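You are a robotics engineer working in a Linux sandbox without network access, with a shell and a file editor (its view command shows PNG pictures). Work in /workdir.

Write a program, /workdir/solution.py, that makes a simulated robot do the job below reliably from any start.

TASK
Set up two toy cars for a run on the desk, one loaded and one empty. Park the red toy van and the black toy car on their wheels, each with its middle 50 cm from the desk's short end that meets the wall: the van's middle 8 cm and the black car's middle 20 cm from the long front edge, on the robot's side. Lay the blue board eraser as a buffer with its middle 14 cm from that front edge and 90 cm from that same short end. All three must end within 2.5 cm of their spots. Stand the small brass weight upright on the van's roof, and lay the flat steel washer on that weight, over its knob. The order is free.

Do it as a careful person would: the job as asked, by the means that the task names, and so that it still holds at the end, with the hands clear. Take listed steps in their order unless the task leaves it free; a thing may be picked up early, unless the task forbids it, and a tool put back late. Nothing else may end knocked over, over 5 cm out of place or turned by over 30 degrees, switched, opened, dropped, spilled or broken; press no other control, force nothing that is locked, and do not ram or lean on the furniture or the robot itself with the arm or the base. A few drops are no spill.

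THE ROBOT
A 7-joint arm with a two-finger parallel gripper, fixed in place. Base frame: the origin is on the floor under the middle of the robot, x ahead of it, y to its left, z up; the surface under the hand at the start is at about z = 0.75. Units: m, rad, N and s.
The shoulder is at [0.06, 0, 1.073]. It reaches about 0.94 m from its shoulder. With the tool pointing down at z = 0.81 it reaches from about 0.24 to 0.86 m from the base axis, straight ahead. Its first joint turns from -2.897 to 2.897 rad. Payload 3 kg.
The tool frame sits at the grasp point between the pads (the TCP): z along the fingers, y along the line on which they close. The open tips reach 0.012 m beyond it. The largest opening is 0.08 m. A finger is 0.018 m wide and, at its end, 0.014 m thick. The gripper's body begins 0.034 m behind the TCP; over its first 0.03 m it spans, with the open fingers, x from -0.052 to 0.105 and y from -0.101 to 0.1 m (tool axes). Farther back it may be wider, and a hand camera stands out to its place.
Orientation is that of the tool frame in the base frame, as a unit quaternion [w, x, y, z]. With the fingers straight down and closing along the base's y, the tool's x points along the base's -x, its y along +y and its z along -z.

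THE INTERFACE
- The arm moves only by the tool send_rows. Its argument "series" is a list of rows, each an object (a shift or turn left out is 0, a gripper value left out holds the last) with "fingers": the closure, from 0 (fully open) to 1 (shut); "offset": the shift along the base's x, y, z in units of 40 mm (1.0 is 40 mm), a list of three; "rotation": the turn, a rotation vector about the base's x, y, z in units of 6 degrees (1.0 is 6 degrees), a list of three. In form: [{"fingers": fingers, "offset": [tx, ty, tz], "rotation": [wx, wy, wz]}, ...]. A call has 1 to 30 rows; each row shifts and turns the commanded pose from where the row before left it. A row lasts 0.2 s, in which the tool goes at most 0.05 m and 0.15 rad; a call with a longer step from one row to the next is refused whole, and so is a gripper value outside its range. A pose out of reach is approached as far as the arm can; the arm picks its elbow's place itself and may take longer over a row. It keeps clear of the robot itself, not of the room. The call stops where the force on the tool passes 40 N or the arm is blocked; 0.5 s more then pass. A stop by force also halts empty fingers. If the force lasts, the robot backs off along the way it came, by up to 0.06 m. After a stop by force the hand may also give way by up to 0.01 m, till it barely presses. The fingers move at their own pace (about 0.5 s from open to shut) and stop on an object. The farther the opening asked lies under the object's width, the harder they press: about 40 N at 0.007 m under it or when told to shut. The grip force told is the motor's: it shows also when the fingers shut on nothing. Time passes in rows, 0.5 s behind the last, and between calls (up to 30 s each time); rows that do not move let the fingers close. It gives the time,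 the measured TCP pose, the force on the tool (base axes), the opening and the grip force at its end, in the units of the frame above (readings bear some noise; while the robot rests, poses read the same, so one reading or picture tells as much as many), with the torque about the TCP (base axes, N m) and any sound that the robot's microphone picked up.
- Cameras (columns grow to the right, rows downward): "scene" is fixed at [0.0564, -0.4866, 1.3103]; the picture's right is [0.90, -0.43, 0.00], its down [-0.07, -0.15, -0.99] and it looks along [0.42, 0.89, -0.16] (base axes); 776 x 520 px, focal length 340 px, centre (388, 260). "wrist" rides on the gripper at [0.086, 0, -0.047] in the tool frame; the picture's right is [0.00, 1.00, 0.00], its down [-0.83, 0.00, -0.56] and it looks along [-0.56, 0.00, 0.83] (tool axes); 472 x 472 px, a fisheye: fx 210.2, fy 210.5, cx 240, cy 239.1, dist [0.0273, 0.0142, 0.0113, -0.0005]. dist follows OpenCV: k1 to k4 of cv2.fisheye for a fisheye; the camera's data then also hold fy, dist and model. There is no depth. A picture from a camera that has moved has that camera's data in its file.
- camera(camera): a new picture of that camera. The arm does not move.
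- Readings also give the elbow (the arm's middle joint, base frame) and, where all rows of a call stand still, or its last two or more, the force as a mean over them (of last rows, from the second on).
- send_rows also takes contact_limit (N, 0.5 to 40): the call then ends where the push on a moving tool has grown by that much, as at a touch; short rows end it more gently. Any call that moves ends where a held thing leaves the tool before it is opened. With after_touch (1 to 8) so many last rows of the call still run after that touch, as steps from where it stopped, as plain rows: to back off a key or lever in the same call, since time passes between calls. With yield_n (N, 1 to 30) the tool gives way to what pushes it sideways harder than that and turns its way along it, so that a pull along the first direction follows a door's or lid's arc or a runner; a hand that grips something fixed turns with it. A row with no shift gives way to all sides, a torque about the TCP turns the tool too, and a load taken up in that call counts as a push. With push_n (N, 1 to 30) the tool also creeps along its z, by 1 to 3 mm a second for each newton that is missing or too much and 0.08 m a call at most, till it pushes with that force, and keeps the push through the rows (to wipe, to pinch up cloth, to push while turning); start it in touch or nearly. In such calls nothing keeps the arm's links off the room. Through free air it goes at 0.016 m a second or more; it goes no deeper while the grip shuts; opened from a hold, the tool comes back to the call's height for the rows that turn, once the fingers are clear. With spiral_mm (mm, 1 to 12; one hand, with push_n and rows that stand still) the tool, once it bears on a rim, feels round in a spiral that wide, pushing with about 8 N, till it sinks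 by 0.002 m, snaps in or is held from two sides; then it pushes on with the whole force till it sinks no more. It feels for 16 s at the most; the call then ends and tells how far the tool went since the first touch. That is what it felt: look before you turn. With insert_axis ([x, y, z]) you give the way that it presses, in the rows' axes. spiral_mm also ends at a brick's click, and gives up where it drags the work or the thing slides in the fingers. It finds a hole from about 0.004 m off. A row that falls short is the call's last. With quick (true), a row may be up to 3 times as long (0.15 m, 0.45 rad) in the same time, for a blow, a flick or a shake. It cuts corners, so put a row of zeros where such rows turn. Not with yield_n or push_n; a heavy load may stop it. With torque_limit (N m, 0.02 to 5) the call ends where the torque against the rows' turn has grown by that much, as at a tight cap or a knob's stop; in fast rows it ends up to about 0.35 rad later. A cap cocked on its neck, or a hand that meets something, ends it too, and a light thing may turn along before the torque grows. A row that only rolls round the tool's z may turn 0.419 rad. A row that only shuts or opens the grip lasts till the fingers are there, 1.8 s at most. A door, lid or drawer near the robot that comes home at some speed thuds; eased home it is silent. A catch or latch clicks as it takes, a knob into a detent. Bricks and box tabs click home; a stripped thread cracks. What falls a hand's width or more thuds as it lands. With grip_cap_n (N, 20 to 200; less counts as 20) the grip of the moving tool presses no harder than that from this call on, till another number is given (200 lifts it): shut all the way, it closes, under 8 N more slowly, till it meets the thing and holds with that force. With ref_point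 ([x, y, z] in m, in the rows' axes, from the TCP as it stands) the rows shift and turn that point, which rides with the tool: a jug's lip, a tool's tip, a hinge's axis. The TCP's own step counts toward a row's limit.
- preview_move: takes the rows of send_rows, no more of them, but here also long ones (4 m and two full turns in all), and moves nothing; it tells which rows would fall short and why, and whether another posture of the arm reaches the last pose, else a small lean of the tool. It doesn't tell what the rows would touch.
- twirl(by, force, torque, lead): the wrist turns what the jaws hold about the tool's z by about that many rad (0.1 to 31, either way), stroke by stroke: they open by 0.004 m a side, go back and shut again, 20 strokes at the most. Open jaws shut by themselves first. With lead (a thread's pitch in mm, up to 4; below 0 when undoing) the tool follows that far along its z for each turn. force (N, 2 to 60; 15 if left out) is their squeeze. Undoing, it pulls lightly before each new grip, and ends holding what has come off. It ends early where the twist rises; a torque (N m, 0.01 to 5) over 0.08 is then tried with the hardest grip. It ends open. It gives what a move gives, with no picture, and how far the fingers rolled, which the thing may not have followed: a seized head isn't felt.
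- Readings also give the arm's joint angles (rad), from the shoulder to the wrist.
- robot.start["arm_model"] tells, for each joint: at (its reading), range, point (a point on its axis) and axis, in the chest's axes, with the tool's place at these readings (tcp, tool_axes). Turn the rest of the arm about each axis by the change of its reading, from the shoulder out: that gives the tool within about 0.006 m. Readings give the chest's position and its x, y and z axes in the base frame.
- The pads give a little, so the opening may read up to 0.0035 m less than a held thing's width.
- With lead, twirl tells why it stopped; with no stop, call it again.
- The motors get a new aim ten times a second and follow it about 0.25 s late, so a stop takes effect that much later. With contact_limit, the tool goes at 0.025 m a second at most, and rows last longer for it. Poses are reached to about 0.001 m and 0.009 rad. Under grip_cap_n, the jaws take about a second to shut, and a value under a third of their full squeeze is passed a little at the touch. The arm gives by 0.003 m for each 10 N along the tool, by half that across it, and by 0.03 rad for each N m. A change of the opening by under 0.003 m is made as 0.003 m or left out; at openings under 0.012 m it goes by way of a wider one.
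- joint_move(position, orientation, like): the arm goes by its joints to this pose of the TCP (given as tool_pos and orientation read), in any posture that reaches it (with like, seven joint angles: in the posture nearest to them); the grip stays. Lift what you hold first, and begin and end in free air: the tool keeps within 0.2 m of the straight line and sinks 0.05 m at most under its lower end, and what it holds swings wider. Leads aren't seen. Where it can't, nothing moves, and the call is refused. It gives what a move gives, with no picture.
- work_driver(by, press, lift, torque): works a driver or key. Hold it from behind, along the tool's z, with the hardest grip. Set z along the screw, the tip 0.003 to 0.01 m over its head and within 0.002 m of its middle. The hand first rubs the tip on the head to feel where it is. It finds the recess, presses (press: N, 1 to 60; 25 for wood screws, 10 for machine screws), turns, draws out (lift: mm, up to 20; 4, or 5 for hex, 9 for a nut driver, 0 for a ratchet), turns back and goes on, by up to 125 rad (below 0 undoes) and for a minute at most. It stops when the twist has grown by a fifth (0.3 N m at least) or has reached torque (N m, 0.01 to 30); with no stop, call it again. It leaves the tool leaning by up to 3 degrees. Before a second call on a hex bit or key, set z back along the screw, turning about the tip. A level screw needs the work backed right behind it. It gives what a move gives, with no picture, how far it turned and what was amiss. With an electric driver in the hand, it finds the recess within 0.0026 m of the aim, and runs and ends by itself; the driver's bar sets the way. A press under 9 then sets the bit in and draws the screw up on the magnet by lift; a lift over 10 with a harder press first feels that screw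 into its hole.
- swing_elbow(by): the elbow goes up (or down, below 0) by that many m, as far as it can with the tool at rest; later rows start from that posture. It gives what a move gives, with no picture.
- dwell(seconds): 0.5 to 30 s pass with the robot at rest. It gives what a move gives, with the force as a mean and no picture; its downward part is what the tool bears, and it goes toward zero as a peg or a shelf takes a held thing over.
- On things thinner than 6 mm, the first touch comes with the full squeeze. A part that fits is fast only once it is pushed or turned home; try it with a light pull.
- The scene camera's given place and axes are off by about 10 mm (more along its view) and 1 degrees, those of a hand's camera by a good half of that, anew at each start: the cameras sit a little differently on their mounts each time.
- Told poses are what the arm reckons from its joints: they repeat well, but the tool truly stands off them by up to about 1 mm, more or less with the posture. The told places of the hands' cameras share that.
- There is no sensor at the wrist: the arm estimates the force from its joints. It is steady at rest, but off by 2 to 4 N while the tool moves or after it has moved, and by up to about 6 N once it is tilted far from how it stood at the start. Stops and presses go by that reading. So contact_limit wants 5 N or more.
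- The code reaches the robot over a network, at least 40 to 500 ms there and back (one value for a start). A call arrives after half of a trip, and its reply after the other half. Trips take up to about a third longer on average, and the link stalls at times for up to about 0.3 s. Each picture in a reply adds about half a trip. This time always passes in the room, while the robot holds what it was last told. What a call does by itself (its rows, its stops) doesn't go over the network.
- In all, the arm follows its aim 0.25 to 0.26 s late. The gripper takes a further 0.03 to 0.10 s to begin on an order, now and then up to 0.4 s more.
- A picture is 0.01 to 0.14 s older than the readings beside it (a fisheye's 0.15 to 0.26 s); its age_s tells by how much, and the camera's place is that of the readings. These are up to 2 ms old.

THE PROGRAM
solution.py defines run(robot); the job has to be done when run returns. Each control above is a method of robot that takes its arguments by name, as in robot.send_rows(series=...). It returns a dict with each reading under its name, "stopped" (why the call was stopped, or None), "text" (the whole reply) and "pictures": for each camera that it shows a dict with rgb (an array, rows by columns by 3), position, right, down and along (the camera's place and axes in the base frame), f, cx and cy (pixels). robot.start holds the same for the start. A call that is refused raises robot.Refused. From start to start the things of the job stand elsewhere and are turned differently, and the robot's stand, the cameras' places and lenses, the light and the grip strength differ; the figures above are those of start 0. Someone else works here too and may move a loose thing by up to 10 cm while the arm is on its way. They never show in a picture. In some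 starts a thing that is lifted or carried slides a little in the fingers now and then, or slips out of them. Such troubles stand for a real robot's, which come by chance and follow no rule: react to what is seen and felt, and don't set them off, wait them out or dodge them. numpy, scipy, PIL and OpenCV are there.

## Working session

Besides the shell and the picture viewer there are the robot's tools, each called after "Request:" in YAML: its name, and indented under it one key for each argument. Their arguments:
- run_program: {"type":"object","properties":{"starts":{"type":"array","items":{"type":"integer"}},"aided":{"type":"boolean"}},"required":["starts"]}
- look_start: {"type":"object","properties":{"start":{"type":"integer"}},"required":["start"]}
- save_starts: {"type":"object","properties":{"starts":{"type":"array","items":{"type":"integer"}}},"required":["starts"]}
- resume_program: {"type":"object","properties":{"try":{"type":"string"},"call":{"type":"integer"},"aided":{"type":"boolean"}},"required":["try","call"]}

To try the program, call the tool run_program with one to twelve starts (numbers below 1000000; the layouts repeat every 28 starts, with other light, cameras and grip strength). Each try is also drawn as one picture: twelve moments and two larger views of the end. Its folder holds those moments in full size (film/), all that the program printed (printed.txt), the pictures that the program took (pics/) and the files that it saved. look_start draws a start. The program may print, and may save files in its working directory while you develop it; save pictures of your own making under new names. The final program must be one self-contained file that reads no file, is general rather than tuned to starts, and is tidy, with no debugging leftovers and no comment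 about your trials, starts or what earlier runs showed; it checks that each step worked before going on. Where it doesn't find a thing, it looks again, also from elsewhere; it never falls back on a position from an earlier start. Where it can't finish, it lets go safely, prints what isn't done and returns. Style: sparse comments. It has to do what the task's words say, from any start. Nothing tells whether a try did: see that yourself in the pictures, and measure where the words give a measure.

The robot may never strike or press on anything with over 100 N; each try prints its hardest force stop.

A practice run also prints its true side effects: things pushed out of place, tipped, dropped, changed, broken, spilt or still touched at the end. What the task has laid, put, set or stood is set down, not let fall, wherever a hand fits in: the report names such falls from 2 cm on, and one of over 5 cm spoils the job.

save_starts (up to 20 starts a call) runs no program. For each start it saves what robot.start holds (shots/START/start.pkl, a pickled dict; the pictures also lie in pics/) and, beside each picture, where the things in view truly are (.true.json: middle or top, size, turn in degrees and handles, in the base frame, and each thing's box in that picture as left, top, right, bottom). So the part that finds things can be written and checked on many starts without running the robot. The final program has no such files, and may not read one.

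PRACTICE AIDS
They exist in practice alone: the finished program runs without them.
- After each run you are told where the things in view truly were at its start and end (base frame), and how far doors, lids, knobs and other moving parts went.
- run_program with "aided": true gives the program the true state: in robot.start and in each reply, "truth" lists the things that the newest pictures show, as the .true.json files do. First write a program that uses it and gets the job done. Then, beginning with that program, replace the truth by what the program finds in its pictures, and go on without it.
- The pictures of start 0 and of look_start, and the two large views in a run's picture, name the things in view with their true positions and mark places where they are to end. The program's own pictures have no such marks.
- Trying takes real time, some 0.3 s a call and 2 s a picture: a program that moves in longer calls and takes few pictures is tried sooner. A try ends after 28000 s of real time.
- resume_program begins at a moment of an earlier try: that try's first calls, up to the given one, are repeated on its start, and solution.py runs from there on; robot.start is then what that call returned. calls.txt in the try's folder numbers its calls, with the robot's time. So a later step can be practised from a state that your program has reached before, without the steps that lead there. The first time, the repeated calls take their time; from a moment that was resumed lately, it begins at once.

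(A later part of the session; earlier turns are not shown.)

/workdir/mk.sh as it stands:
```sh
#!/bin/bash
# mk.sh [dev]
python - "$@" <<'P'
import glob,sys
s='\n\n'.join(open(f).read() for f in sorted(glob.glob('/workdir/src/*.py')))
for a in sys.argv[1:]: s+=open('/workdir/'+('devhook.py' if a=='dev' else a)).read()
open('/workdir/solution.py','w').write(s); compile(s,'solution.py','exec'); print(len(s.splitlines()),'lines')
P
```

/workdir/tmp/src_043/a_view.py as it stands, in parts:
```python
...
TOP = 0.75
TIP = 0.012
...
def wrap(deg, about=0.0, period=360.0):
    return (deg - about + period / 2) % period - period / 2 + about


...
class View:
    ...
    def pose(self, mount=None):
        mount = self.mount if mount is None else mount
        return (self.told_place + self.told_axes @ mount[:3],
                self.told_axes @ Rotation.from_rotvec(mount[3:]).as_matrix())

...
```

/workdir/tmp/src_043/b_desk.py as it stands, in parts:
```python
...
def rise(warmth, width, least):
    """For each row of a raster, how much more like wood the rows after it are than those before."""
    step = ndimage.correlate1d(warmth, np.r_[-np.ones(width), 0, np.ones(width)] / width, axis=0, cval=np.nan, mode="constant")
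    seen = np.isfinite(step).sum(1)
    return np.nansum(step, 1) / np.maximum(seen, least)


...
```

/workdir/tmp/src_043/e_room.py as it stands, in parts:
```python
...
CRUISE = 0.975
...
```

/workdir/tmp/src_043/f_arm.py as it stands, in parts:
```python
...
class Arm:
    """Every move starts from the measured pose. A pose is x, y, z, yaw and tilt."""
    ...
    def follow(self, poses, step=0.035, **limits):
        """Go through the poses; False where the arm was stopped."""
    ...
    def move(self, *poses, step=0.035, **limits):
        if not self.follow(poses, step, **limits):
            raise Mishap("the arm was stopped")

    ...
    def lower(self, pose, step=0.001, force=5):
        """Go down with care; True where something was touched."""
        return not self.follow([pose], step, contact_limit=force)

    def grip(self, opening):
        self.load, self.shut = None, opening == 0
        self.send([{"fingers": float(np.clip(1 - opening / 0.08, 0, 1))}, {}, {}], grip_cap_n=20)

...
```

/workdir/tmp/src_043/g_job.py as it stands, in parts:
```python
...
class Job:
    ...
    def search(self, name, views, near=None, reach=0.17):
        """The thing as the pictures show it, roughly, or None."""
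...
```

```bash
cd /workdir && for r in 60033 60091; do echo == $r; grep -n -v "s send_rows$\|s camera$\|swing_elbow$" runs/044_start$r/calls.txt | head; awk '{printf "%s:%s%s ", $1, $2, substr($4,1,2)=="se"?"":substr($4,1,3)}' runs/044_start$r/calls.txt | cut -c1-2600; echo; done; cat tmp/v2.py; grep -l "stop#" runs/*/out.txt | head -40; grep -h "stop#" runs/*/out.txt | grep -v "left the tool" | cut -c1-220
```

```text
== 60033
1:1.4 2:4.2 3:4.4cam 4:6.1 5:9.3 6:9.5cam 7:10.6 8:12.5 9:12.6cam 10:13.8 11:16.8 12:17.0cam 13:18.1 14:20.4 15:20.5cam 16:21.7 17:27.3 18:27.4cam 19:28.6 20:34.3 21:34.4cam 22:35.6 23:38.8 24:39.8swi 25:40.0cam 26:41.1 27:44.3 28:44.5cam 29:45.6 30:47.7 31:47.8cam 32:49.0 33:51.2 34:52.5swi 35:52.7cam 36:53.9 37:58.1 38:58.3cam 39:59.4 40:61.6 41:63.0swi 42:63.1cam 43:64.2 44:66.1 45:66.3cam 46:94.3 47:100.3 48:100.5cam 49:101.7 50:104.0 51:106.1 52:106.2cam 53:109.2 54:110.6 55:110.8cam 56:113.2 57:114.6 58:116.8 59:118.9 60:120.7 61:127.4 62:134.0 63:139.9 64:140.9 65:145.9 66:147.1 67:148.6 68:150.4 69:151.9 70:153.4 71:155.2 72:155.3cam 73:158.3 74:162.0 75:163.1swi 76:163.3cam 77:164.6 78:168.8 79:169.0cam 80:170.2 81:175.2 82:176.5swi 83:176.8cam 84:178.3 85:181.2 86:183.2 87:183.3cam 88:186.4 89:187.9 90:188.0cam 91:189.6 92:190.8 93:193.1 94:195.1 95:195.3cam 96:196.5 97:200.8 98:200.9cam 99:202.1 100:206.9 101:207.1cam 102:208.6 103:211.6 104:213.7 105:213.8cam 106:216.8 107:221.0 108:221.2cam 109:222.3 110:227.2 111:227.3cam 112:228.8 113:230.3 114:232.3 115:232.5cam 116:235.5 117:237.0 118:237.3cam 119:239.1 120:240.3 121:242.6 122:244.8 123:245.9 124:247.2 125:248.6 126:250.7 127:252.1 128:253.4 129:255.3 130:255.4cam 131:258.5 132:260.1 133:260.2cam 134:261.5 135:265.7 136:265.9cam 137:267.0 138:271.8 139:272.0cam 140:273.5 141:275.8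 142:277.8 143:278.0cam 144:281.1 145:282.6 146:282.7cam 147:284.7 148:286.0 149:288.2 150:290.4 151:292.1 152:297.7 153:303.0 154:304.4 155:305.9 156:308.0 157:309.4 158:310.9 159:312.8 160:312.9cam 161:315.9 162:317.7 163:317.9cam 164:319.2 165:323.7 166:326.1 167:326.3cam 168:329.3 169:330.4 170:330.5cam 171:333.1 172:334.5 173:336.6 174:338.6 175:340.7 176:347.3 177:354.0 178:360.6 179:363.7 180:364.7 181:369.5 182:370.8 183:372.2 184:374.1 185:375.5 186:377.0 187:378.9 188:379.0cam 189:381.9 190:385.5 191:385.7cam 192:387.2 193:389.4 194:392.1 195:392.2cam 196:396.0 197:398.2 198:401.1 199:401.3cam 200:404.5 201:406.0 202:407.1 203:409.1 204:411.2 205:412.7 206:419.4 207:425.4 208:427.9 209:429.7 210:431.0 211:432.7 212:434.3 213:436.2 214:437.3 215:437.5cam 216:440.7 217:443.2 218:443.5cam 219:444.9 220:447.4 221:450.0 222:450.2cam 223:452.4 224:453.6 225:456.3 226:457.5 227:462.1 228:463.2 229:465.1 230:466.6 231:469.9 232:473.1 233:474.6 234:475.9 235:477.3 236:479.0 237:480.3 238:482.2 239:482.4cam 240:485.0 241:487.4 242:487.6cam 243:489.1 244:491.6 245:494.3 246:494.4cam 247:496.8 248:498.1 249:500.7 250:502.0 251:506.9 252:508.0 253:510.0 254:511.7 255:518.4 256:525.0 257:531.7 258:534.6 259:534.7cam

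== 60091
177:177 376.7 s joint_move
1:1.4 2:7.5 3:8.8 4:9.9swi 5:10.1cam 6:11.3 7:13.3 8:14.3swi 9:14.5cam 10:15.7 11:18.9 12:19.1cam 13:20.3 14:22.7 15:22.9cam 16:24.1 17:29.8 18:30.0cam 19:31.3 20:36.8 21:37.1cam 22:38.4 23:41.7 24:41.9cam 25:43.1 26:46.4 27:46.6cam 28:47.9 29:50.0 30:50.2cam 31:51.5 32:53.6 33:53.8cam 34:55.0 35:59.4 36:59.6cam 37:60.9 38:63.2 39:64.2swi 40:64.4cam 41:65.7 42:67.6 43:68.6swi 44:68.8cam 45:96.1 46:102.2 47:103.3swi 48:103.5cam 49:104.9 50:107.0 51:109.2 52:109.4cam 53:113.1 54:114.7 55:115.0cam 56:117.7 57:119.0 58:121.3 59:123.4 60:125.3 61:132.1 62:138.8 63:145.5 64:147.8 65:149.0 66:153.2 67:154.6 68:156.1 69:158.0 70:159.7 71:161.3 72:163.3 73:163.5cam 74:166.6 75:169.9 76:170.9swi 77:171.1cam 78:172.5 79:176.9 80:177.3cam 81:178.5 82:183.6 83:184.8swi 84:185.0cam 85:186.6 86:188.9 87:189.9swi 88:192.1 89:192.2cam 90:195.4 91:196.9 92:197.1cam 93:198.9 94:200.5 95:201.6 96:203.9 97:206.0 98:207.2 99:208.5 100:210.0 101:212.1 102:213.7 103:215.0 104:217.0 105:217.2cam 106:220.3 107:221.6 108:222.7swi 109:222.8cam 110:224.2 111:228.6 112:228.8cam 113:230.0 114:234.9 115:236.3swi 116:236.5cam 117:238.2 118:240.6 119:242.7 120:242.9cam 121:246.1 122:247.6 123:247.8cam 124:249.8 125:251.4 126:253.7 127:256.2 128:258.0 129:261.1 130:266.2 131:268.1 132:269.6 133:271.8 134:273.3 135:274.9 136:276.8 137:277.0cam 138:280.2 139:282.1 140:282.3cam 141:283.7 142:288.4 143:290.8 144:291.0cam 145:294.6 146:296.2 147:296.4cam 148:299.0 149:300.4 150:301.5 151:303.6 152:305.7 153:307.4 154:314.1 155:320.8 156:323.2 157:326.9 158:328.4 159:330.7 160:332.6 161:333.9 162:340.4 163:340.6cam 164:343.1 165:348.6 166:350.9 167:351.1cam 168:356.2 169:357.9 170:358.1cam 171:359.4 172:365.1 173:366.2 174:366.4cam 175:370.0 176:371.4 177:376.7joi 178:378.6 179:378.8cam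 180:380.2 181:382.9 182:385.2 183:385.5cam 184:388.6 185:390.1 186:390.4cam 187:393.2 188:394.5 189:395.6 190:396.8 191:398.9 192:401.0 193:402.6 194:409.4 195:411.5 196:412.6 197:417.4 198:418.7 199:420.2 200:422.1 201:423.6 202:425.2 203:427.1 204:427.3cam 205:430.4 206:434.1 207:434.3cam 208:435.8 209:437.9 210:438.9swi 211:441.6 212:441.9cam 213:445.1 214:446.2 215:446.4cam 216:449.7 217:451.1 218:453.3 219:455.4 220:457.1 221:461.6 222:462.8 223:464.3 224:466.2 225:467.9 226:469.9 227:471.0 228:471.2cam 229:474.6 230:476.3 231:476.4cam 232:478.1 233:479.9 234:481.0swi 235:483.7 236:483.9cam 237:487.0 238:488.1 239:488.3cam 240:491.5 241:492.8 242:495.0 243:497.1 244:498.7 245:505.4 246:509.0 247:510.1 248:512.6 249:514.0 250:515.3 251:517.0 252:518.7 253:520.8 254:521.9 255:522.1cam 256:525.6 257:528.4 258:

import sys,glob,cv2,numpy as np
sys.path.insert(0,'.')
from dev import sheet
fs=sorted(glob.glob('runs/%s/pics/*wrist.png'%sys.argv[1]))
calls=[l.split()[0] for l in open('runs/%s/calls.txt'%sys.argv[1]) if l.strip().endswith('camera')]
off=len(fs)-len(calls)
ims=[]
for c,f in zip(calls,fs[off:]):
    if int(sys.argv[2])<=int(c)<=int(sys.argv[3]):
        im=cv2.resize(cv2.imread(f),(330,330),interpolation=cv2.INTER_AREA); cv2.putText(im,c,(5,20),0,0.7,(0,255,0),2); ims.append(im)
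sheet(ims,4)
runs/010_start0/out.txt
runs/010_start1/out.txt
runs/010_start2/out.txt
runs/010_start3/out.txt
runs/011_start0/out.txt
runs/011_start1/out.txt
runs/011_start2/out.txt
runs/011_start3/out.txt
runs/012_start5/out.txt
runs/013_start0/out.txt
runs/013_start5/out.txt
runs/014_start15/out.txt
runs/015_start23/out.txt
runs/018_start17/out.txt
runs/019_start17/out.txt
runs/020_start5/out.txt
runs/022_start5/out.txt
runs/023_start5/out.txt
runs/024_start17/out.txt
runs/029_start32165/out.txt
runs/030_start33203/out.txt
runs/031_start16811/out.txt
runs/031_start34242/out.txt
runs/037_start16811/out.txt
runs/037_start29053/out.txt
runs/040_start36299/out.txt
      stop#60 stopped in row 15: the force on the tool changed by as much as was asked; the commanded po [0.2835, 0.3969, 0.7657] [0.8, 0.4, 0.8] 0.0285
      stop#98 stopped in row 14: the force on the tool changed by as much as was asked; the commanded po [0.2855, 0.466, 0.7651] [1.2, -0.9, 1.6] 0.0287
      stop#148 stopped in row 16: the force on the tool changed by as much as was asked; the commanded po [0.2512, 0.4313, 0.7653] [1.1, 0.2, 1.8] 0.0286
      stop#154 stopped in row 14: the force on the tool changed by as much as was asked; the commanded po [0.2492, 0.3592, 0.7663] [0.3, 0.6, 2.2] 0.0286
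      stop#76 stopped in row 14: the force on the tool changed by as much as was asked; the commanded po [0.278, 0.4022, 0.7651] [1.1, -0.8, -0.6] 0.0287
      stop#321 stopped in row 14: the force on the tool changed by as much as was asked; the commanded po [0.5485, 0.3008, 0.765] [0.7, -0.3, -1.0] 0.0289
      stop#57 stopped in row 15: the force on the tool changed by as much as was asked; the commanded po [0.285, 0.466, 0.7662] [-1.1, -2.0, 2.1] 0.0287
      stop#111 stopped in row 7: the force on the tool changed by as much as was asked; the commanded pos [0.2787, 0.4735, 0.788] [0.1, -0.8, 0.0] 0.0145
      stop#128 stopped in row 18: the force on the tool changed by as much as was asked; the commanded po [0.5794, 0.1054, 0.7625] [1.0, -0.7, 2.0] 0.0397
      stop#145 stopped in row 17: the force on the tool changed by as much as was asked; the commanded po [0.6301, 0.1261, 0.7621] [-0.9, -0.8, 1.3] 0.04
      stop#188 stopped in row 14: the force on the tool changed by as much as was asked; the commanded po [0.6098, 0.2249, 0.7668] [0.6, -1.4, 0.3] 0.0348
      stop#57 stopped in row 15: the force on the tool changed by as much as was asked; the commanded po [0.2509, 0.4305, 0.7648] [0.4, 1.2, 2.4] 0.0286
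      stop#107 stopped in row 8: the force on the tool changed by as much as was asked; the commanded pos [0.2427, 0.4374, 0.7877] [0.3, 0.3, 1.9] 0.0143
      stop#124 stopped in row 17: the force on the tool changed by as much as was asked; the commanded po [0.5185, 0.2863, 0.7626] [0.9, 0.4, 2.5] 0.04
      stop#158 stopped in row 15: the force on the tool changed by as much as was asked; the commanded po [0.5737, 0.1886, 0.7665] [0.1, 1.7, 2.1] 0.0328
      stop#87 stopped in row 15: the force on the tool changed by as much as was asked; the commanded po [0.2488, 0.3588, 0.7652] [-0.1, 0.7, 2.4] 0.0286
      stop#114 stopped in row 14: the force on the tool changed by as much as was asked; the commanded po [0.3389, 0.4377, 0.7652] [1.1, 1.1, 1.7] 0.0288
      stop#156 stopped in row 8: the force on the tool changed by as much as was asked; the commanded pos [0.24, 0.3671, 0.788] [0.2, 0.3, 2.3] 0.0147
      stop#173 stopped in row 19: the force on the tool changed by as much as was asked; the commanded po [0.6626, -0.0487, 0.7623] [0.5, -0.6, 3.4] 0.04
      stop#190 stopped in row 18: the force on the tool changed by as much as was asked; the commanded po [0.6624, 0.0271, 0.7622] [0.6, -0.6, 2.2] 0.04
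      stop#211 stopped in row 14: the force on the tool changed by as much as was asked; the commanded po [0.4496, 0.2594, 0.7626] [1.1, -0.8, 1.6] 0.04
      stop#246 stopped in row 14: the force on the tool changed by as much as was asked; the commanded po [0.5729, 0.118, 0.7668] [-0.2, -0.4, 3.3] 0.0323
      stop#59 stopped in row 2: the force on the tool passed its limit at 107 N (the readings are from a [0.4481, 0.3186, 0.7688] [0.4, 2.3, -0.6] 0.0321
      stop#173 stopped in row 19: the force on the tool passed its limit at 83 N (the readings are from a [0.4586, 0.2808, 0.7851] [-0.6, 3.4, 14.9] 0.0355
      stop#1135 stopped in row 17: the arm was blocked (hand on something outside); the commanded pose is  [0.4378, 0.3606, 0.7649] [2.2, -1.8, 1.4] 0.0147
      stop#121 stopped in row 27: the force on the tool passed its limit at 40 N (the readings are from a [0.5833, 0.3029, 0.7806] [1.5, 1.4, 2.5] 0.0162
      stop#274 stopped in row 13: the arm was blocked (hand on something outside); the commanded pose is  [0.2972, 0.325, 0.7846] [-0.7, 0.0, -1.4] 0.0751
      stop#327 stopped in row 12: the arm was blocked; the commanded pose is now the measured one [0.2938, 0.3218, 0.7818] [-0.6, -0.9, 0.2] 0.0756
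      stop#265 stopped in row 17: the arm was blocked (hand on something outside); the commanded pose is  [0.0737, 0.6785, 0.8103] [2.5, 1.5, -0.3] 0.0802
      stop#272 stopped in row 19: the arm was blocked; the commanded pose is now the measured one [0.092, 0.6668, 0.9795] [2.5, 2.7, 0.0] 0.0802
      stop#279 stopped in row 19: the arm was blocked; the commanded pose is now the measured one [0.0922, 0.6688, 0.9768] [1.7, 3.8, -1.7] 0.0802
      stop#286 stopped in row 19: the arm was blocked; the commanded pose is now the measured one [0.0794, 0.676, 0.9761] [2.2, 2.6, -1.0] 0.0802
      stop#293 stopped in row 19: the arm was blocked; the commanded pose is now the measured one [0.0796, 0.6758, 0.9751] [3.9, 2.5, -1.1] 0.0802
      stop#300 stopped in row 19: the arm was blocked; the commanded pose is now the measured one [0.0791, 0.6752, 0.9773] [3.2, 2.5, -1.0] 0.0802
      stop#301 stopped in row 2: the arm was blocked (hand on something outside); the commanded pose is n [0.0872, 0.6669, 0.9766] [3.6, 2.5, -0.2] 0.0802
      stop#307 stopped in row 19: the arm was blocked; the commanded pose is now the measured one [0.0805, 0.6762, 0.9773] [1.9, 4.4, -0.5] 0.0802
      stop#310 stopped in row 2: the arm was blocked; the commanded pose is now the measured one [0.0808, 0.6761, 0.9778] [2.3, 3.5, -1.4] 0.0802
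      stop#317 stopped in row 19: the arm was blocked; the commanded pose is now the measured one [0.0889, 0.6681, 0.977] [1.6, 3.5, -1.0] 0.0802
      stop#324 stopped in row 19: the force on the tool passed its limit at 40 N (the readings are from a [0.0793, 0.6766, 0.9764] [2.7, 3.3, -0.6] 0.0802
      stop#327 stopped in row 2: the arm was blocked (hand on something outside); the commanded pose is n [0.0877, 0.6685, 0.9762] [2.7, 2.7, -0.6] 0.0802
```

```bash
cd /workdir && python tmp/v2.py 044_start60033 114 147 && cp tmp/w.png tmp/w1.png && python tmp/v2.py 044_start60091 88 124 && python -c "
import cv2,numpy as np
a=cv2.imread('tmp/w1.png');b=cv2.imread('tmp/w.png');cv2.imwrite('tmp/w.png',np.vstack([a[:330],b[:330]]))"; grep -B6 -A3 "107 N\|at 83 N" runs/*/out.txt | cut -c1-230
cat > exp_7.py <<'E'


def run(robot):
    def say(tag, r):
        T = [t for t in r.get('truth', []) if 'eraser' in t['name']]
        print(tag, r['time_s'], r['tool_pos'], 'F', r['wrist_force'], 'T', r['ft_torque'], 'w', r['gripper_width'], r['finger_force'], r['stopped'], T and (T[0]['centre'], T[0]['yaw'], T[0]['tilt']))
    say('start', robot.start); arm = Arm(robot); print(arm.pose)
    r = robot.send_rows(series=[{"offset": [0, 0, 0.0047 / 0.04]}] * 3 + [{}]); say('lift', r); print(r['text'][:500])
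    r = robot.camera(camera='wrist'); print([t for t in r['truth'] if 'eraser' in t['name']])
E
./mk.sh exp_7.py
```

```text
runs/015_start23/out.txt-  #43-43 t68 p13 search washer -> washer(0.5443 0.0576 0.7512 y-45 l0 s0.73)[err [ 0.3 -0.4  0.2] y-0 tl6] |  w0.0800
runs/015_start23/out.txt-  #0-43 t68 p13 learn_desk  -> None |  w0.0800
runs/015_start23/out.txt-  #49-49 t106 p15 sight red van -> red van(0.5780 0.1721 0.7620 y45 l0 s0.61)[err [-0.   0.1 -2. ] y-0 tl0] |  w0.0800
runs/015_start23/out.txt-  #51-51 t110 p16 sight eraser -> eraser(0.4484 0.3181 0.7640 y45 l0 s0.76)[err [0.4 1.1 0. ] y-0 tl0] |  w0.0800
runs/015_start23/out.txt-  #51-58 t123 p17 pick eraser -> [ 0.0007 -0.      0.0032] | [ 0.4484  0.319   0.7672 44.6669  0.0871] w0.0325
runs/015_start23/out.txt-      route (0.72 0.14 h12 y45) (0.72 0.15 h12 y45) (0.72 0.15 h12 y45) (0.72 0.17 h12 y45) (0.72 0.17 h12 y45) (0.72 0.18 h12 y45) (0.72 0.19 h12 y45) maxlift 12 n0
runs/015_start23/out.txt:      stop#59 stopped in row 2: the force on the tool passed its limit at 107 N (the readings are from a [0.4481, 0.3186, 0.7688] [0.4, 2.3, -0.6] 0.0321
runs/015_start23/out.txt-  #58-59 carry eraser RAISED Mishap('the arm was stopped')
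runs/015_start23/out.txt-  #58-59 put_aside eraser RAISED Mishap('the arm was stopped')
runs/015_start23/out.txt-red van: the arm was stopped
--
runs/015_start23/out.txt-  #144-151 t300 p35 find black car -> None |  w0.0800
runs/015_start23/out.txt-  #155-155 t306 p36 search eraser -> eraser(0.4476 0.4014 0.7640 y67 l0 s0.39)[err [28.6 15.4  0. ] y25 tl0] |  w0.0800
runs/015_start23/out.txt-  #159-159 t316 p37 search eraser -> eraser(0.4207 0.3859 0.7640 y45 l0 s0.68)[err [ 1.7 -0.1  0. ] y3 tl0] |  w0.0800
runs/015_start23/out.txt-  #164-164 t325 p38 sight eraser -> eraser(0.4200 0.3864 0.7640 y42 l0 s0.73)[err [1.  0.4 0. ] y0 tl0] |  w0.0800
runs/015_start23/out.txt-  #164-171 t337 p39 pick eraser -> [-0.0001  0.      0.0025] | [ 0.4208  0.3854  0.7665 42.5604 -0.2551] w0.0325
runs/015_start23/out.txt-      route (0.65 0.17 h12 y43) (0.69 0.14 h12 y43) (0.73 0.12 h12 y43) (0.77 0.12 h12 y43) (0.82 0.12 h12 y43) (0.86 0.13 h12 y43) (0.90 0.14 h12 y45) maxlift 12 n0
runs/015_start23/out.txt:      stop#173 stopped in row 19: the force on the tool passed its limit at 83 N (the readings are from a [0.4586, 0.2808, 0.7851] [-0.6, 3.4, 14.9] 0.0355
runs/015_start23/out.txt-  #171-173 carry eraser RAISED Mishap('the arm was stopped')
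runs/015_start23/out.txt-eraser: the arm was stopped
runs/015_start23/out.txt-  #180-180 t353 p40 sight eraser -> eraser(0.4507 0.2895 0.7640 y42 l0 s0.80)[err [-0.3  0.5  0. ] y0 tl0] |  w0.0800
1399 lines
```

View /workdir/tmp/w.png

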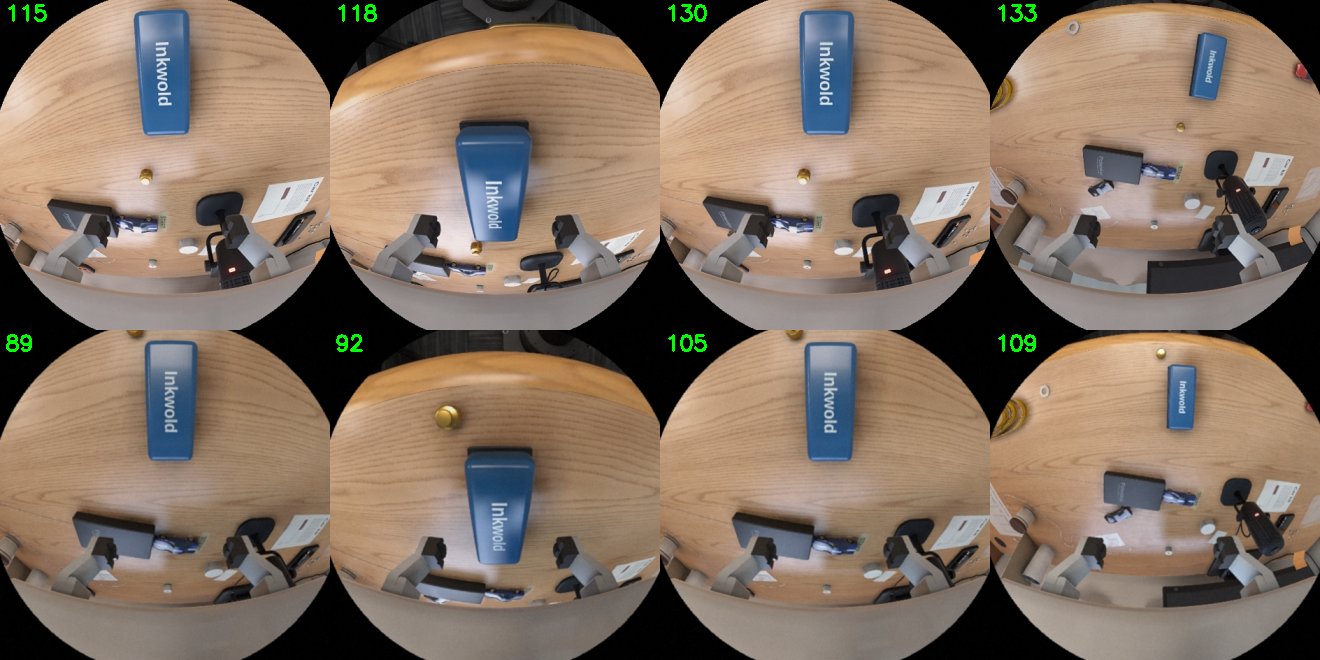

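Request:
resume_program:
  try: "044_start60091"
  call: 97
  aided: true

```text
start 60091: the program ran to its end; ended at 208 s after 2 calls; force stops 0; side effects: board eraser is still touched; picture: runs/045_start60091/film.png
truly, at the start (base frame, m): red toy van middle [0.556, 0.085, 0.764], turned 45.0 degrees; oak desk middle [0.752, 0.278, 0.375], turned 45.0 degrees; black toy car middle [0.792, 0.247, 0.762], turned -17.0 degrees; board eraser middle [0.512, 0.163, 0.764], turned 45.0 degrees; twenty gram weight middle [0.481, 0.085, 0.758], turned -55.0 degrees; washer middle [0.663, -0.049, 0.751], turned 169.0 degrees; microphone mute key middle [0.54, 0.405, 0.925], slid to -0.0 (shut 0.0, open 0.002); microphone head middle [0.54, 0.405, 0.87], turned to -0.0 degrees (shut 0.0, open 35.0); desk microphone middle [0.54, 0.405, 0.8], turned 45.0 degrees; blue toy car middle [0.649, 0.314, 0.762], turned -56.0 degrees; portable drive middle [0.706, 0.229, 0.761], turned 124.0 degrees
truly, at the end (base frame, m): red toy van middle [0.248, 0.361, 0.764], turned -46.0 degrees; oak desk middle [0.752, 0.278, 0.375], turned 45.0 degrees; black toy car middle [0.792, 0.247, 0.762], turned -17.0 degrees; board eraser middle [0.511, 0.163, 0.776], turned 45.0 degrees; twenty gram weight middle [0.481, 0.085, 0.758], turned -55.0 degrees; washer middle [0.663, -0.049, 0.751], turned 169.0 degrees; blue car front right wheel middle [0.654, 0.289, 0.756], turned to 2.1 degrees (shut 0.0, open 360.0); blue car rear right wheel middle [0.628, 0.327, 0.756], turned to 2.1 degrees (shut 0.0, open 360.0); blue toy car middle [0.649, 0.314, 0.762], turned -56.0 degrees; portable drive middle [0.706, 0.229, 0.761], turned 124.0 degrees;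 desk microphone middle [0.54, 0.405, 0.8], turned 45.0 degrees; top right desk drawer middle [0.472, 0.338, 0.614], slid to 0.0 (shut 0.0, open 0.4); white bottle cap middle [0.654, 0.442, 0.76], turned 45.0 degrees; middle right desk drawer middle [0.472, 0.338, 0.465], slid to 0.0 (shut 0.0, open 0.4); kit leaflet middle [0.443, 0.528, 0.751], its own corners [[0.453, 0.437, 0.75], [0.531, 0.508, 0.751], [0.432, 0.618, 0.75], [0.354, 0.547, 0.75]], 100% lying open; paper scrap middle [0.663, 0.521, 0.751], its own corners [[0.644, 0.49, 0.751], [0.698, 0.516, 0.751], [0.681, 0.552, 0.751], [0.627, 0.527, 0.75]], 100% lying open
truly, parts that move: microphone mute key slides from 0 (shut) to 2 (open) mm: -0 at the start, -0 to -0 on the way, -0 at the end; microphone head turns from 0 (shut) to 35 (open) degrees: -0 at the start, -0 to -0 on the way, -0 at the end; top left desk drawer slides from 0 (shut) to 400 (open) mm: 0 at the start, 0 to 0 on the way, 0 at the end; top right desk drawer slides from 0 (shut) to 400 (open) mm: 0 at the start, 0 to 0 on the way, 0 at the end; middle right desk drawer slides from 0 (shut) to 400 (open) mm: 0 at the start, 0 to 0 on the way, 0 at the end; stopwatch start-stop key slides from 0 (shut) to 2 (open) mm: -0 at the start, -0 to -0 on the way, -0 at the end; blue car front right wheel turns from 0 (shut) to 360 (open) degrees: 2.1 at the start, 2.1 to 2.1 on the way, 2.1 at the end; blue car rear right wheel turns from 0 (shut) to 360 (open) degrees: 2.1 at the start, 2.1 to 2.1 on the way, 2.1 at the end
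start 206.0 [0.5115, 0.1641, 0.7673] F [-0.8, 0.0, -0.5] T [-0.05, 0.08, 0.15] w 0.0347 14.8 None ([0.511, 0.163, 0.764], 45.0, 0)
[ 5.11500000e-01  1.64100000e-01  7.67300000e-01  4.50282658e+01
 -4.38681288e-02]
lift 207.6 [0.5114, 0.1638, 0.7808] F [0.5, 0.3, -2.7] T [-0.03, 0.15, 0.05] w 0.0335 17.1 None ([0.511, 0.163, 0.776], 45.0, 0)
time_s: 207.6
tool_pos: [0.5114, 0.1638, 0.7808]
orientation: [0.0, -0.384, 0.924, 0.001]
wrist_force: [0.5, 0.3, -2.7]
ft_torque: [-0.03, 0.15, 0.05]
gripper_width: 0.0335
finger_force: 17.1
joint angles: [0.691, 0.429, -0.283, 2.424, 0.38, 0.325, -0.716]
elbow: [0.2308, 0.1121, 1.3269]
joints allow a turn about the tool's z of: [3.316, -4.014]
chest position: [-0.0001, -0.0001, 1.0732]
chest axes: [[1.0, 0.0, 0.0], [0.0, 1.0, 0.0], [0.0, 0.0, 1.0]]
[{'name': 'board eraser', 'centre': [0.511, 0.163, 0.776], 'size': [0.11, 0.045, 0.028], 'yaw': 45.0, 'tilt': 0, 'foot_top_z': [0.762, 0.79]}]
```

```bash
cd /workdir && cat > exp_7.py <<'E'


def run(robot):
    print(robot.start['text'][:900]); print([t for t in robot.start.get('truth', []) if 'eraser' in t['name']])
    r = robot.camera(camera='wrist'); print([t for t in r['truth'] if 'eraser' in t['name']])
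E
./mk.sh exp_7.py; grep -h "pick eraser" runs/0[234]*/out.txt | awk '{print $(NF-1), $NF}' | sort | uniq -c | sort -k2 | head -50
```

```text
1395 lines
     10 get there')
      1 has moved')
      1 w0.0342 17N
      1 w0.0343 19N
      1 w0.0343 20N
      1 w0.0346 18N
      1 w0.0349 16N
      2 w0.0350 17N
      1 w0.0352 17N
      1 w0.0353 16N
      2 w0.0353 17N
      1 w0.0354 16N
      1 w0.0354 18N
      1 w0.0357 18N
```

Request:
resume_program:
  try: "044_start60091"
  call: 98
  aided: true

```text
start 60091: the program ran to its end; ended at 208 s after 1 calls; force stops 1, the hardest at 73 N; side effects: board eraser is still touched; picture: runs/046_start60091/film.png
truly, at the start (base frame, m): red toy van middle [0.556, 0.085, 0.764], turned 45.0 degrees; oak desk middle [0.752, 0.278, 0.375], turned 45.0 degrees; black toy car middle [0.792, 0.247, 0.762], turned -17.0 degrees; board eraser middle [0.512, 0.163, 0.764], turned 45.0 degrees; twenty gram weight middle [0.481, 0.085, 0.758], turned -55.0 degrees; washer middle [0.663, -0.049, 0.751], turned 169.0 degrees; microphone mute key middle [0.54, 0.405, 0.925], slid to -0.0 (shut 0.0, open 0.002); microphone head middle [0.54, 0.405, 0.87], turned to -0.0 degrees (shut 0.0, open 35.0); desk microphone middle [0.54, 0.405, 0.8], turned 45.0 degrees; blue toy car middle [0.649, 0.314, 0.762], turned -56.0 degrees; portable drive middle [0.706, 0.229, 0.761], turned 124.0 degrees
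truly, at the end (base frame, m): red toy van middle [0.248, 0.361, 0.764], turned -46.0 degrees; oak desk middle [0.752, 0.278, 0.375], turned 45.0 degrees; black toy car middle [0.792, 0.247, 0.762], turned -17.0 degrees; board eraser middle [0.511, 0.163, 0.764], turned 45.0 degrees; twenty gram weight middle [0.481, 0.085, 0.758], turned -55.0 degrees; washer middle [0.663, -0.049, 0.751], turned 169.0 degrees; blue car front right wheel middle [0.654, 0.289, 0.756], turned to 2.1 degrees (shut 0.0, open 360.0); blue toy car middle [0.649, 0.314, 0.762], turned -56.0 degrees; portable drive middle [0.706, 0.229, 0.761], turned 124.0 degrees; top right desk drawer middle [0.472, 0.338, 0.614], slid to 0.0 (shut 0.0, open 0.4); desk microphone middle [0.54, 0.405, 0.8], turned 45.0 degrees; white bottle cap middle [0.654, 0.442, 0.76], turned 45.0 degrees; middle right desk drawer middle [0.472, 0.338, 0.465], slid to 0.0 (shut 0.0, open 0.4); kit leaflet middle [0.443, 0.528, 0.751], its own corners [[0.453, 0.437, 0.75], [0.531, 0.508, 0.751], [0.432, 0.618, 0.75], [0.354, 0.547, 0.75]], 100% lying open; paper scrap middle [0.663, 0.521, 0.751], its own corners [[0.644, 0.49, 0.751], [0.698, 0.516, 0.751], [0.681, 0.552, 0.751], [0.627, 0.527, 0.75]], 100% lying open; microphone cord middle [0.617, 0.539, 0.781]
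truly, parts that move: microphone mute key slides from 0 (shut) to 2 (open) mm: -0 at the start, -0 to -0 on the way, -0 at the end; microphone head turns from 0 (shut) to 35 (open) degrees: -0 at the start, -0 to -0 on the way, -0 at the end; blue car front right wheel turns from 0 (shut) to 360 (open) degrees: 2.1 at the start, 2.1 to 2.1 on the way, 2.1 at the end; top right desk drawer slides from 0 (shut) to 400 (open) mm: 0 at the start, 0 to 0 on the way, 0 at the end; middle right desk drawer slides from 0 (shut) to 400 (open) mm: 0 at the start, 0 to 0 on the way, 0 at the end
time_s: 207.2
tool_pos: [0.5109, 0.1637, 0.7685]
orientation: [0.0, -0.383, 0.924, 0.001]
wrist_force: [-2.3, 0.6, 3.9]
ft_torque: [-0.22, 0.21, 0.02]
gripper_width: 0.0339
finger_force: 17.2
joint angles: [0.672, 0.464, -0.258, 2.414, 0.405, 0.3, -0.735]
elbow: [0.2398, 0.1162, 1.3199]
joints allow a turn about the tool's z of: [3.316, -4.014]
chest position: [-0.0003, -0.0002, 1.0732]
chest axes: [[1.0, 0.0, 0.0002], [0.0, 1.0, 0.0001], [-0.0002, -0.0001, 1.0]]
stops so far: 1, the hardest at 73 N
stopped in row 2: the force on the tool passed its limit at 73 N (the readings are from after the stop); the commanded pose is now the measured one
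[{'name': 'board eraser', 'centre': [0.51, 0.163, 0.764], 'size': [0.11, 0.045, 0.028], 'yaw': 45.0, 'tilt': 0, 'foot_top_z': [0.75, 0.778]}]
[{'name': 'board eraser', 'centre': [0.511, 0.163, 0.764], 'size': [0.11, 0.045, 0.028], 'yaw': 45.0, 'tilt': 0, 'foot_top_z': [0.75, 0.778]}]
```

Request:
resume_program:
  try: "044_start60033"
  call: 123
  aided: true

```text
start 60033: the program ran to its end; ended at 246 s after 1 calls; force stops 1, the hardest at 70 N; side effects: board eraser is still touched; picture: runs/047_start60033/film.png
truly, at the start (base frame, m): red toy van middle [0.559, 0.163, 0.764], turned 45.0 degrees; oak desk middle [0.787, 0.384, 0.375], turned 45.0 degrees; black toy car middle [0.827, 0.353, 0.762], turned -17.0 degrees; board eraser middle [0.39, 0.348, 0.764], turned 45.0 degrees; twenty gram weight middle [0.585, 0.378, 0.758], turned -83.0 degrees; washer middle [0.58, 0.106, 0.751], turned -51.0 degrees; microphone mute key middle [0.575, 0.511, 0.925], slid to -0.0 (shut 0.0, open 0.002); microphone head middle [0.575, 0.511, 0.87], turned to -0.0 degrees (shut 0.0, open 35.0); desk microphone middle [0.575, 0.511, 0.8], turned 45.0 degrees; kit leaflet middle [0.478, 0.633, 0.751], its own corners [[0.489, 0.543, 0.75], [0.567, 0.614, 0.751], [0.468, 0.724, 0.75], [0.39, 0.653, 0.75]], 100% lying open; top right desk drawer middle [0.508, 0.444, 0.614], slid to 0.0 (shut 0.0, open 0.4)
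truly, at the end (base frame, m): red toy van middle [0.285, 0.466, 0.764], turned -45.0 degrees; oak desk middle [0.787, 0.384, 0.375], turned 45.0 degrees; black toy car middle [0.827, 0.353, 0.762], turned -17.0 degrees; board eraser middle [0.478, 0.327, 0.764], turned 39.0 degrees; twenty gram weight middle [0.585, 0.378, 0.758], turned -83.0 degrees; desk microphone middle [0.575, 0.511, 0.8], turned 45.0 degrees; blue car rear right wheel middle [0.664, 0.433, 0.756], turned to 2.1 degrees (shut 0.0, open 360.0); blue car front right wheel middle [0.689, 0.395, 0.756], turned to 2.1 degrees (shut 0.0, open 360.0); blue toy car middle [0.685, 0.42, 0.762], turned -56.0 degrees; microphone head middle [0.575, 0.511, 0.87], turned to -0.0 degrees (shut 0.0, open 35.0); microphone mute key middle [0.575, 0.511, 0.925], slid to -0.0 (shut 0.0, open 0.002); portable drive middle [0.742, 0.335, 0.761], turned 124.0 degrees; white bottle cap middle [0.69, 0.548, 0.76], turned 45.0 degrees; kit leaflet middle [0.478, 0.633, 0.751], its own corners [[0.489, 0.543, 0.75], [0.567, 0.614, 0.751], [0.468, 0.724, 0.75], [0.39, 0.653, 0.75]], 100% lying open; microphone cord middle [0.653, 0.645, 0.781]; paper scrap middle [0.698, 0.627, 0.751], its own corners [[0.679, 0.596, 0.751], [0.734, 0.622, 0.751], [0.717, 0.658, 0.751], [0.662, 0.632, 0.75]], 100% lying open
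truly, parts that move: microphone mute key slides from 0 (shut) to 2 (open) mm: -0 at the start, -0 to -0 on the way, -0 at the end; microphone head turns from 0 (shut) to 35 (open) degrees: -0 at the start, -0 to -0 on the way, -0 at the end; top right desk drawer slides from 0 (shut) to 400 (open) mm: 0 at the start, 0 to 0 on the way, 0 at the end; top left desk drawer slides from 0 (shut) to 400 (open) mm: 0 at the start, 0 to 0 on the way, 0 at the end; monitor screen turns from 0 (shut) to 15 (open) degrees: -0 at the start, -0 to -0 on the way, -0 at the end; middle right desk drawer slides from 0 (shut) to 400 (open) mm: 0 at the start, 0 to 0 on the way, 0 at the end; blue car rear right wheel turns from 0 (shut) to 360 (open) degrees: 2.1 at the start, 2.1 to 2.1 on the way, 2.1 at the end; blue car front right wheel turns from 0 (shut) to 360 (open) degrees: 2.1 at the start, 2.1 to 2.1 on the way, 2.1 at the end
time_s: 245.9
tool_pos: [0.4783, 0.3265, 0.7689]
orientation: [-0.002, -0.337, 0.941, 0.0]
wrist_force: [0.6, 0.2, -1.5]
ft_torque: [-0.22, 0.14, -0.02]
gripper_width: 0.0338
finger_force: 18.1
joint angles: [0.644, 0.524, 0.016, 2.253, -0.024, 0.368, -0.007]
elbow: [0.243, 0.139, 1.3049]
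joints allow a turn about the tool's z of: [2.793, -4.363]
chest position: [-0.0003, -0.0001, 1.073]
chest axes: [[1.0, 0.0, 0.0002], [0.0, 1.0, 0.0001], [-0.0002, -0.0001, 1.0]]
stops so far: 1, the hardest at 70 N
stopped in row 2: the force on the tool passed its limit at 70 N (the readings are from after the stop); the commanded pose is now the measured one
[{'name': 'board eraser', 'centre': [0.478, 0.326, 0.764], 'size': [0.11, 0.045, 0.028], 'yaw': 39.0, 'tilt': 0, 'foot_top_z': [0.75, 0.778]}]
[{'name': 'board eraser', 'centre': [0.478, 0.327, 0.764], 'size': [0.11, 0.045, 0.028], 'yaw': 39.0, 'tilt': 0, 'foot_top_z': [0.75, 0.778]}]
```

```bash
cd /workdir && cat > exp_8.py <<'E'


import re as _re
VARIANTS = {'A': (0.005, 0.0), 'B': (0.005, 0.040), 'C': (0.013, 0.0)}
N = 40
def run(robot):
    rng = np.random.default_rng(1); arm = Arm(robot); out = open('out.txt', 'w')
    def er():
        T = [t for t in arm.reading.get('truth', []) if 'eraser' in t['name']]
        return T[0] if T else None
    T = er()
    for z in (CRUISE, 0.84, 0.83):
        arm.move(np.r_[T['centre'][:2], z, wrap(T['yaw'], 45, 180), 0]); arm.reading['truth'] = robot.camera(camera='wrist')['truth']; T = er()
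    stats = {k: [] for k in VARIANTS}; arm.grip(0.061)
    for i in range(N):
        for k, (h, w) in VARIANTS.items():
            T = er() or T
            if T['tilt'] > 10: print('tipped'); break
            yaw = wrap(T['yaw'], 45, 180) + rng.normal(0, 0.7)
            arm.follow([np.r_[T['centre'][:2] + rng.normal(0, 0.0006, 2), TOP + TIP + h + rng.normal(0.0002, 0.0003), yaw, 0]], 0.008)
            arm.grip(w); r0 = arm.reading; low = arm.pose.copy()
            arm.follow([low + [0, 0, 0.019, 0, 0]], 0.006); r = arm.reading; E = er()
            m = _re.search(r'at (\d+) N', r['stopped'] or '')
            print(i, k, 'z%.1f' % ((low[2] - TOP - TIP) * 1000), 'w', r0['gripper_width'], r0['finger_force'], r0['wrist_force'], r0['stopped'], '->', r['gripper_width'], r['finger_force'], 'up%.1f' % ((r['tool_pos'][2] - low[2]) * 1000), E and (E['centre'][2], E['tilt']), (r['stopped'] or '')[:70], file=out, flush=True)
            if r['stopped']: stats[k].append(m and int(m[1]))
            arm.lower(low, 0.004, 5); arm.grip(0.061)
    arm.rise(0.06); print(stats)
E
./mk.sh exp_8.py
```

```text
1417 lines
```

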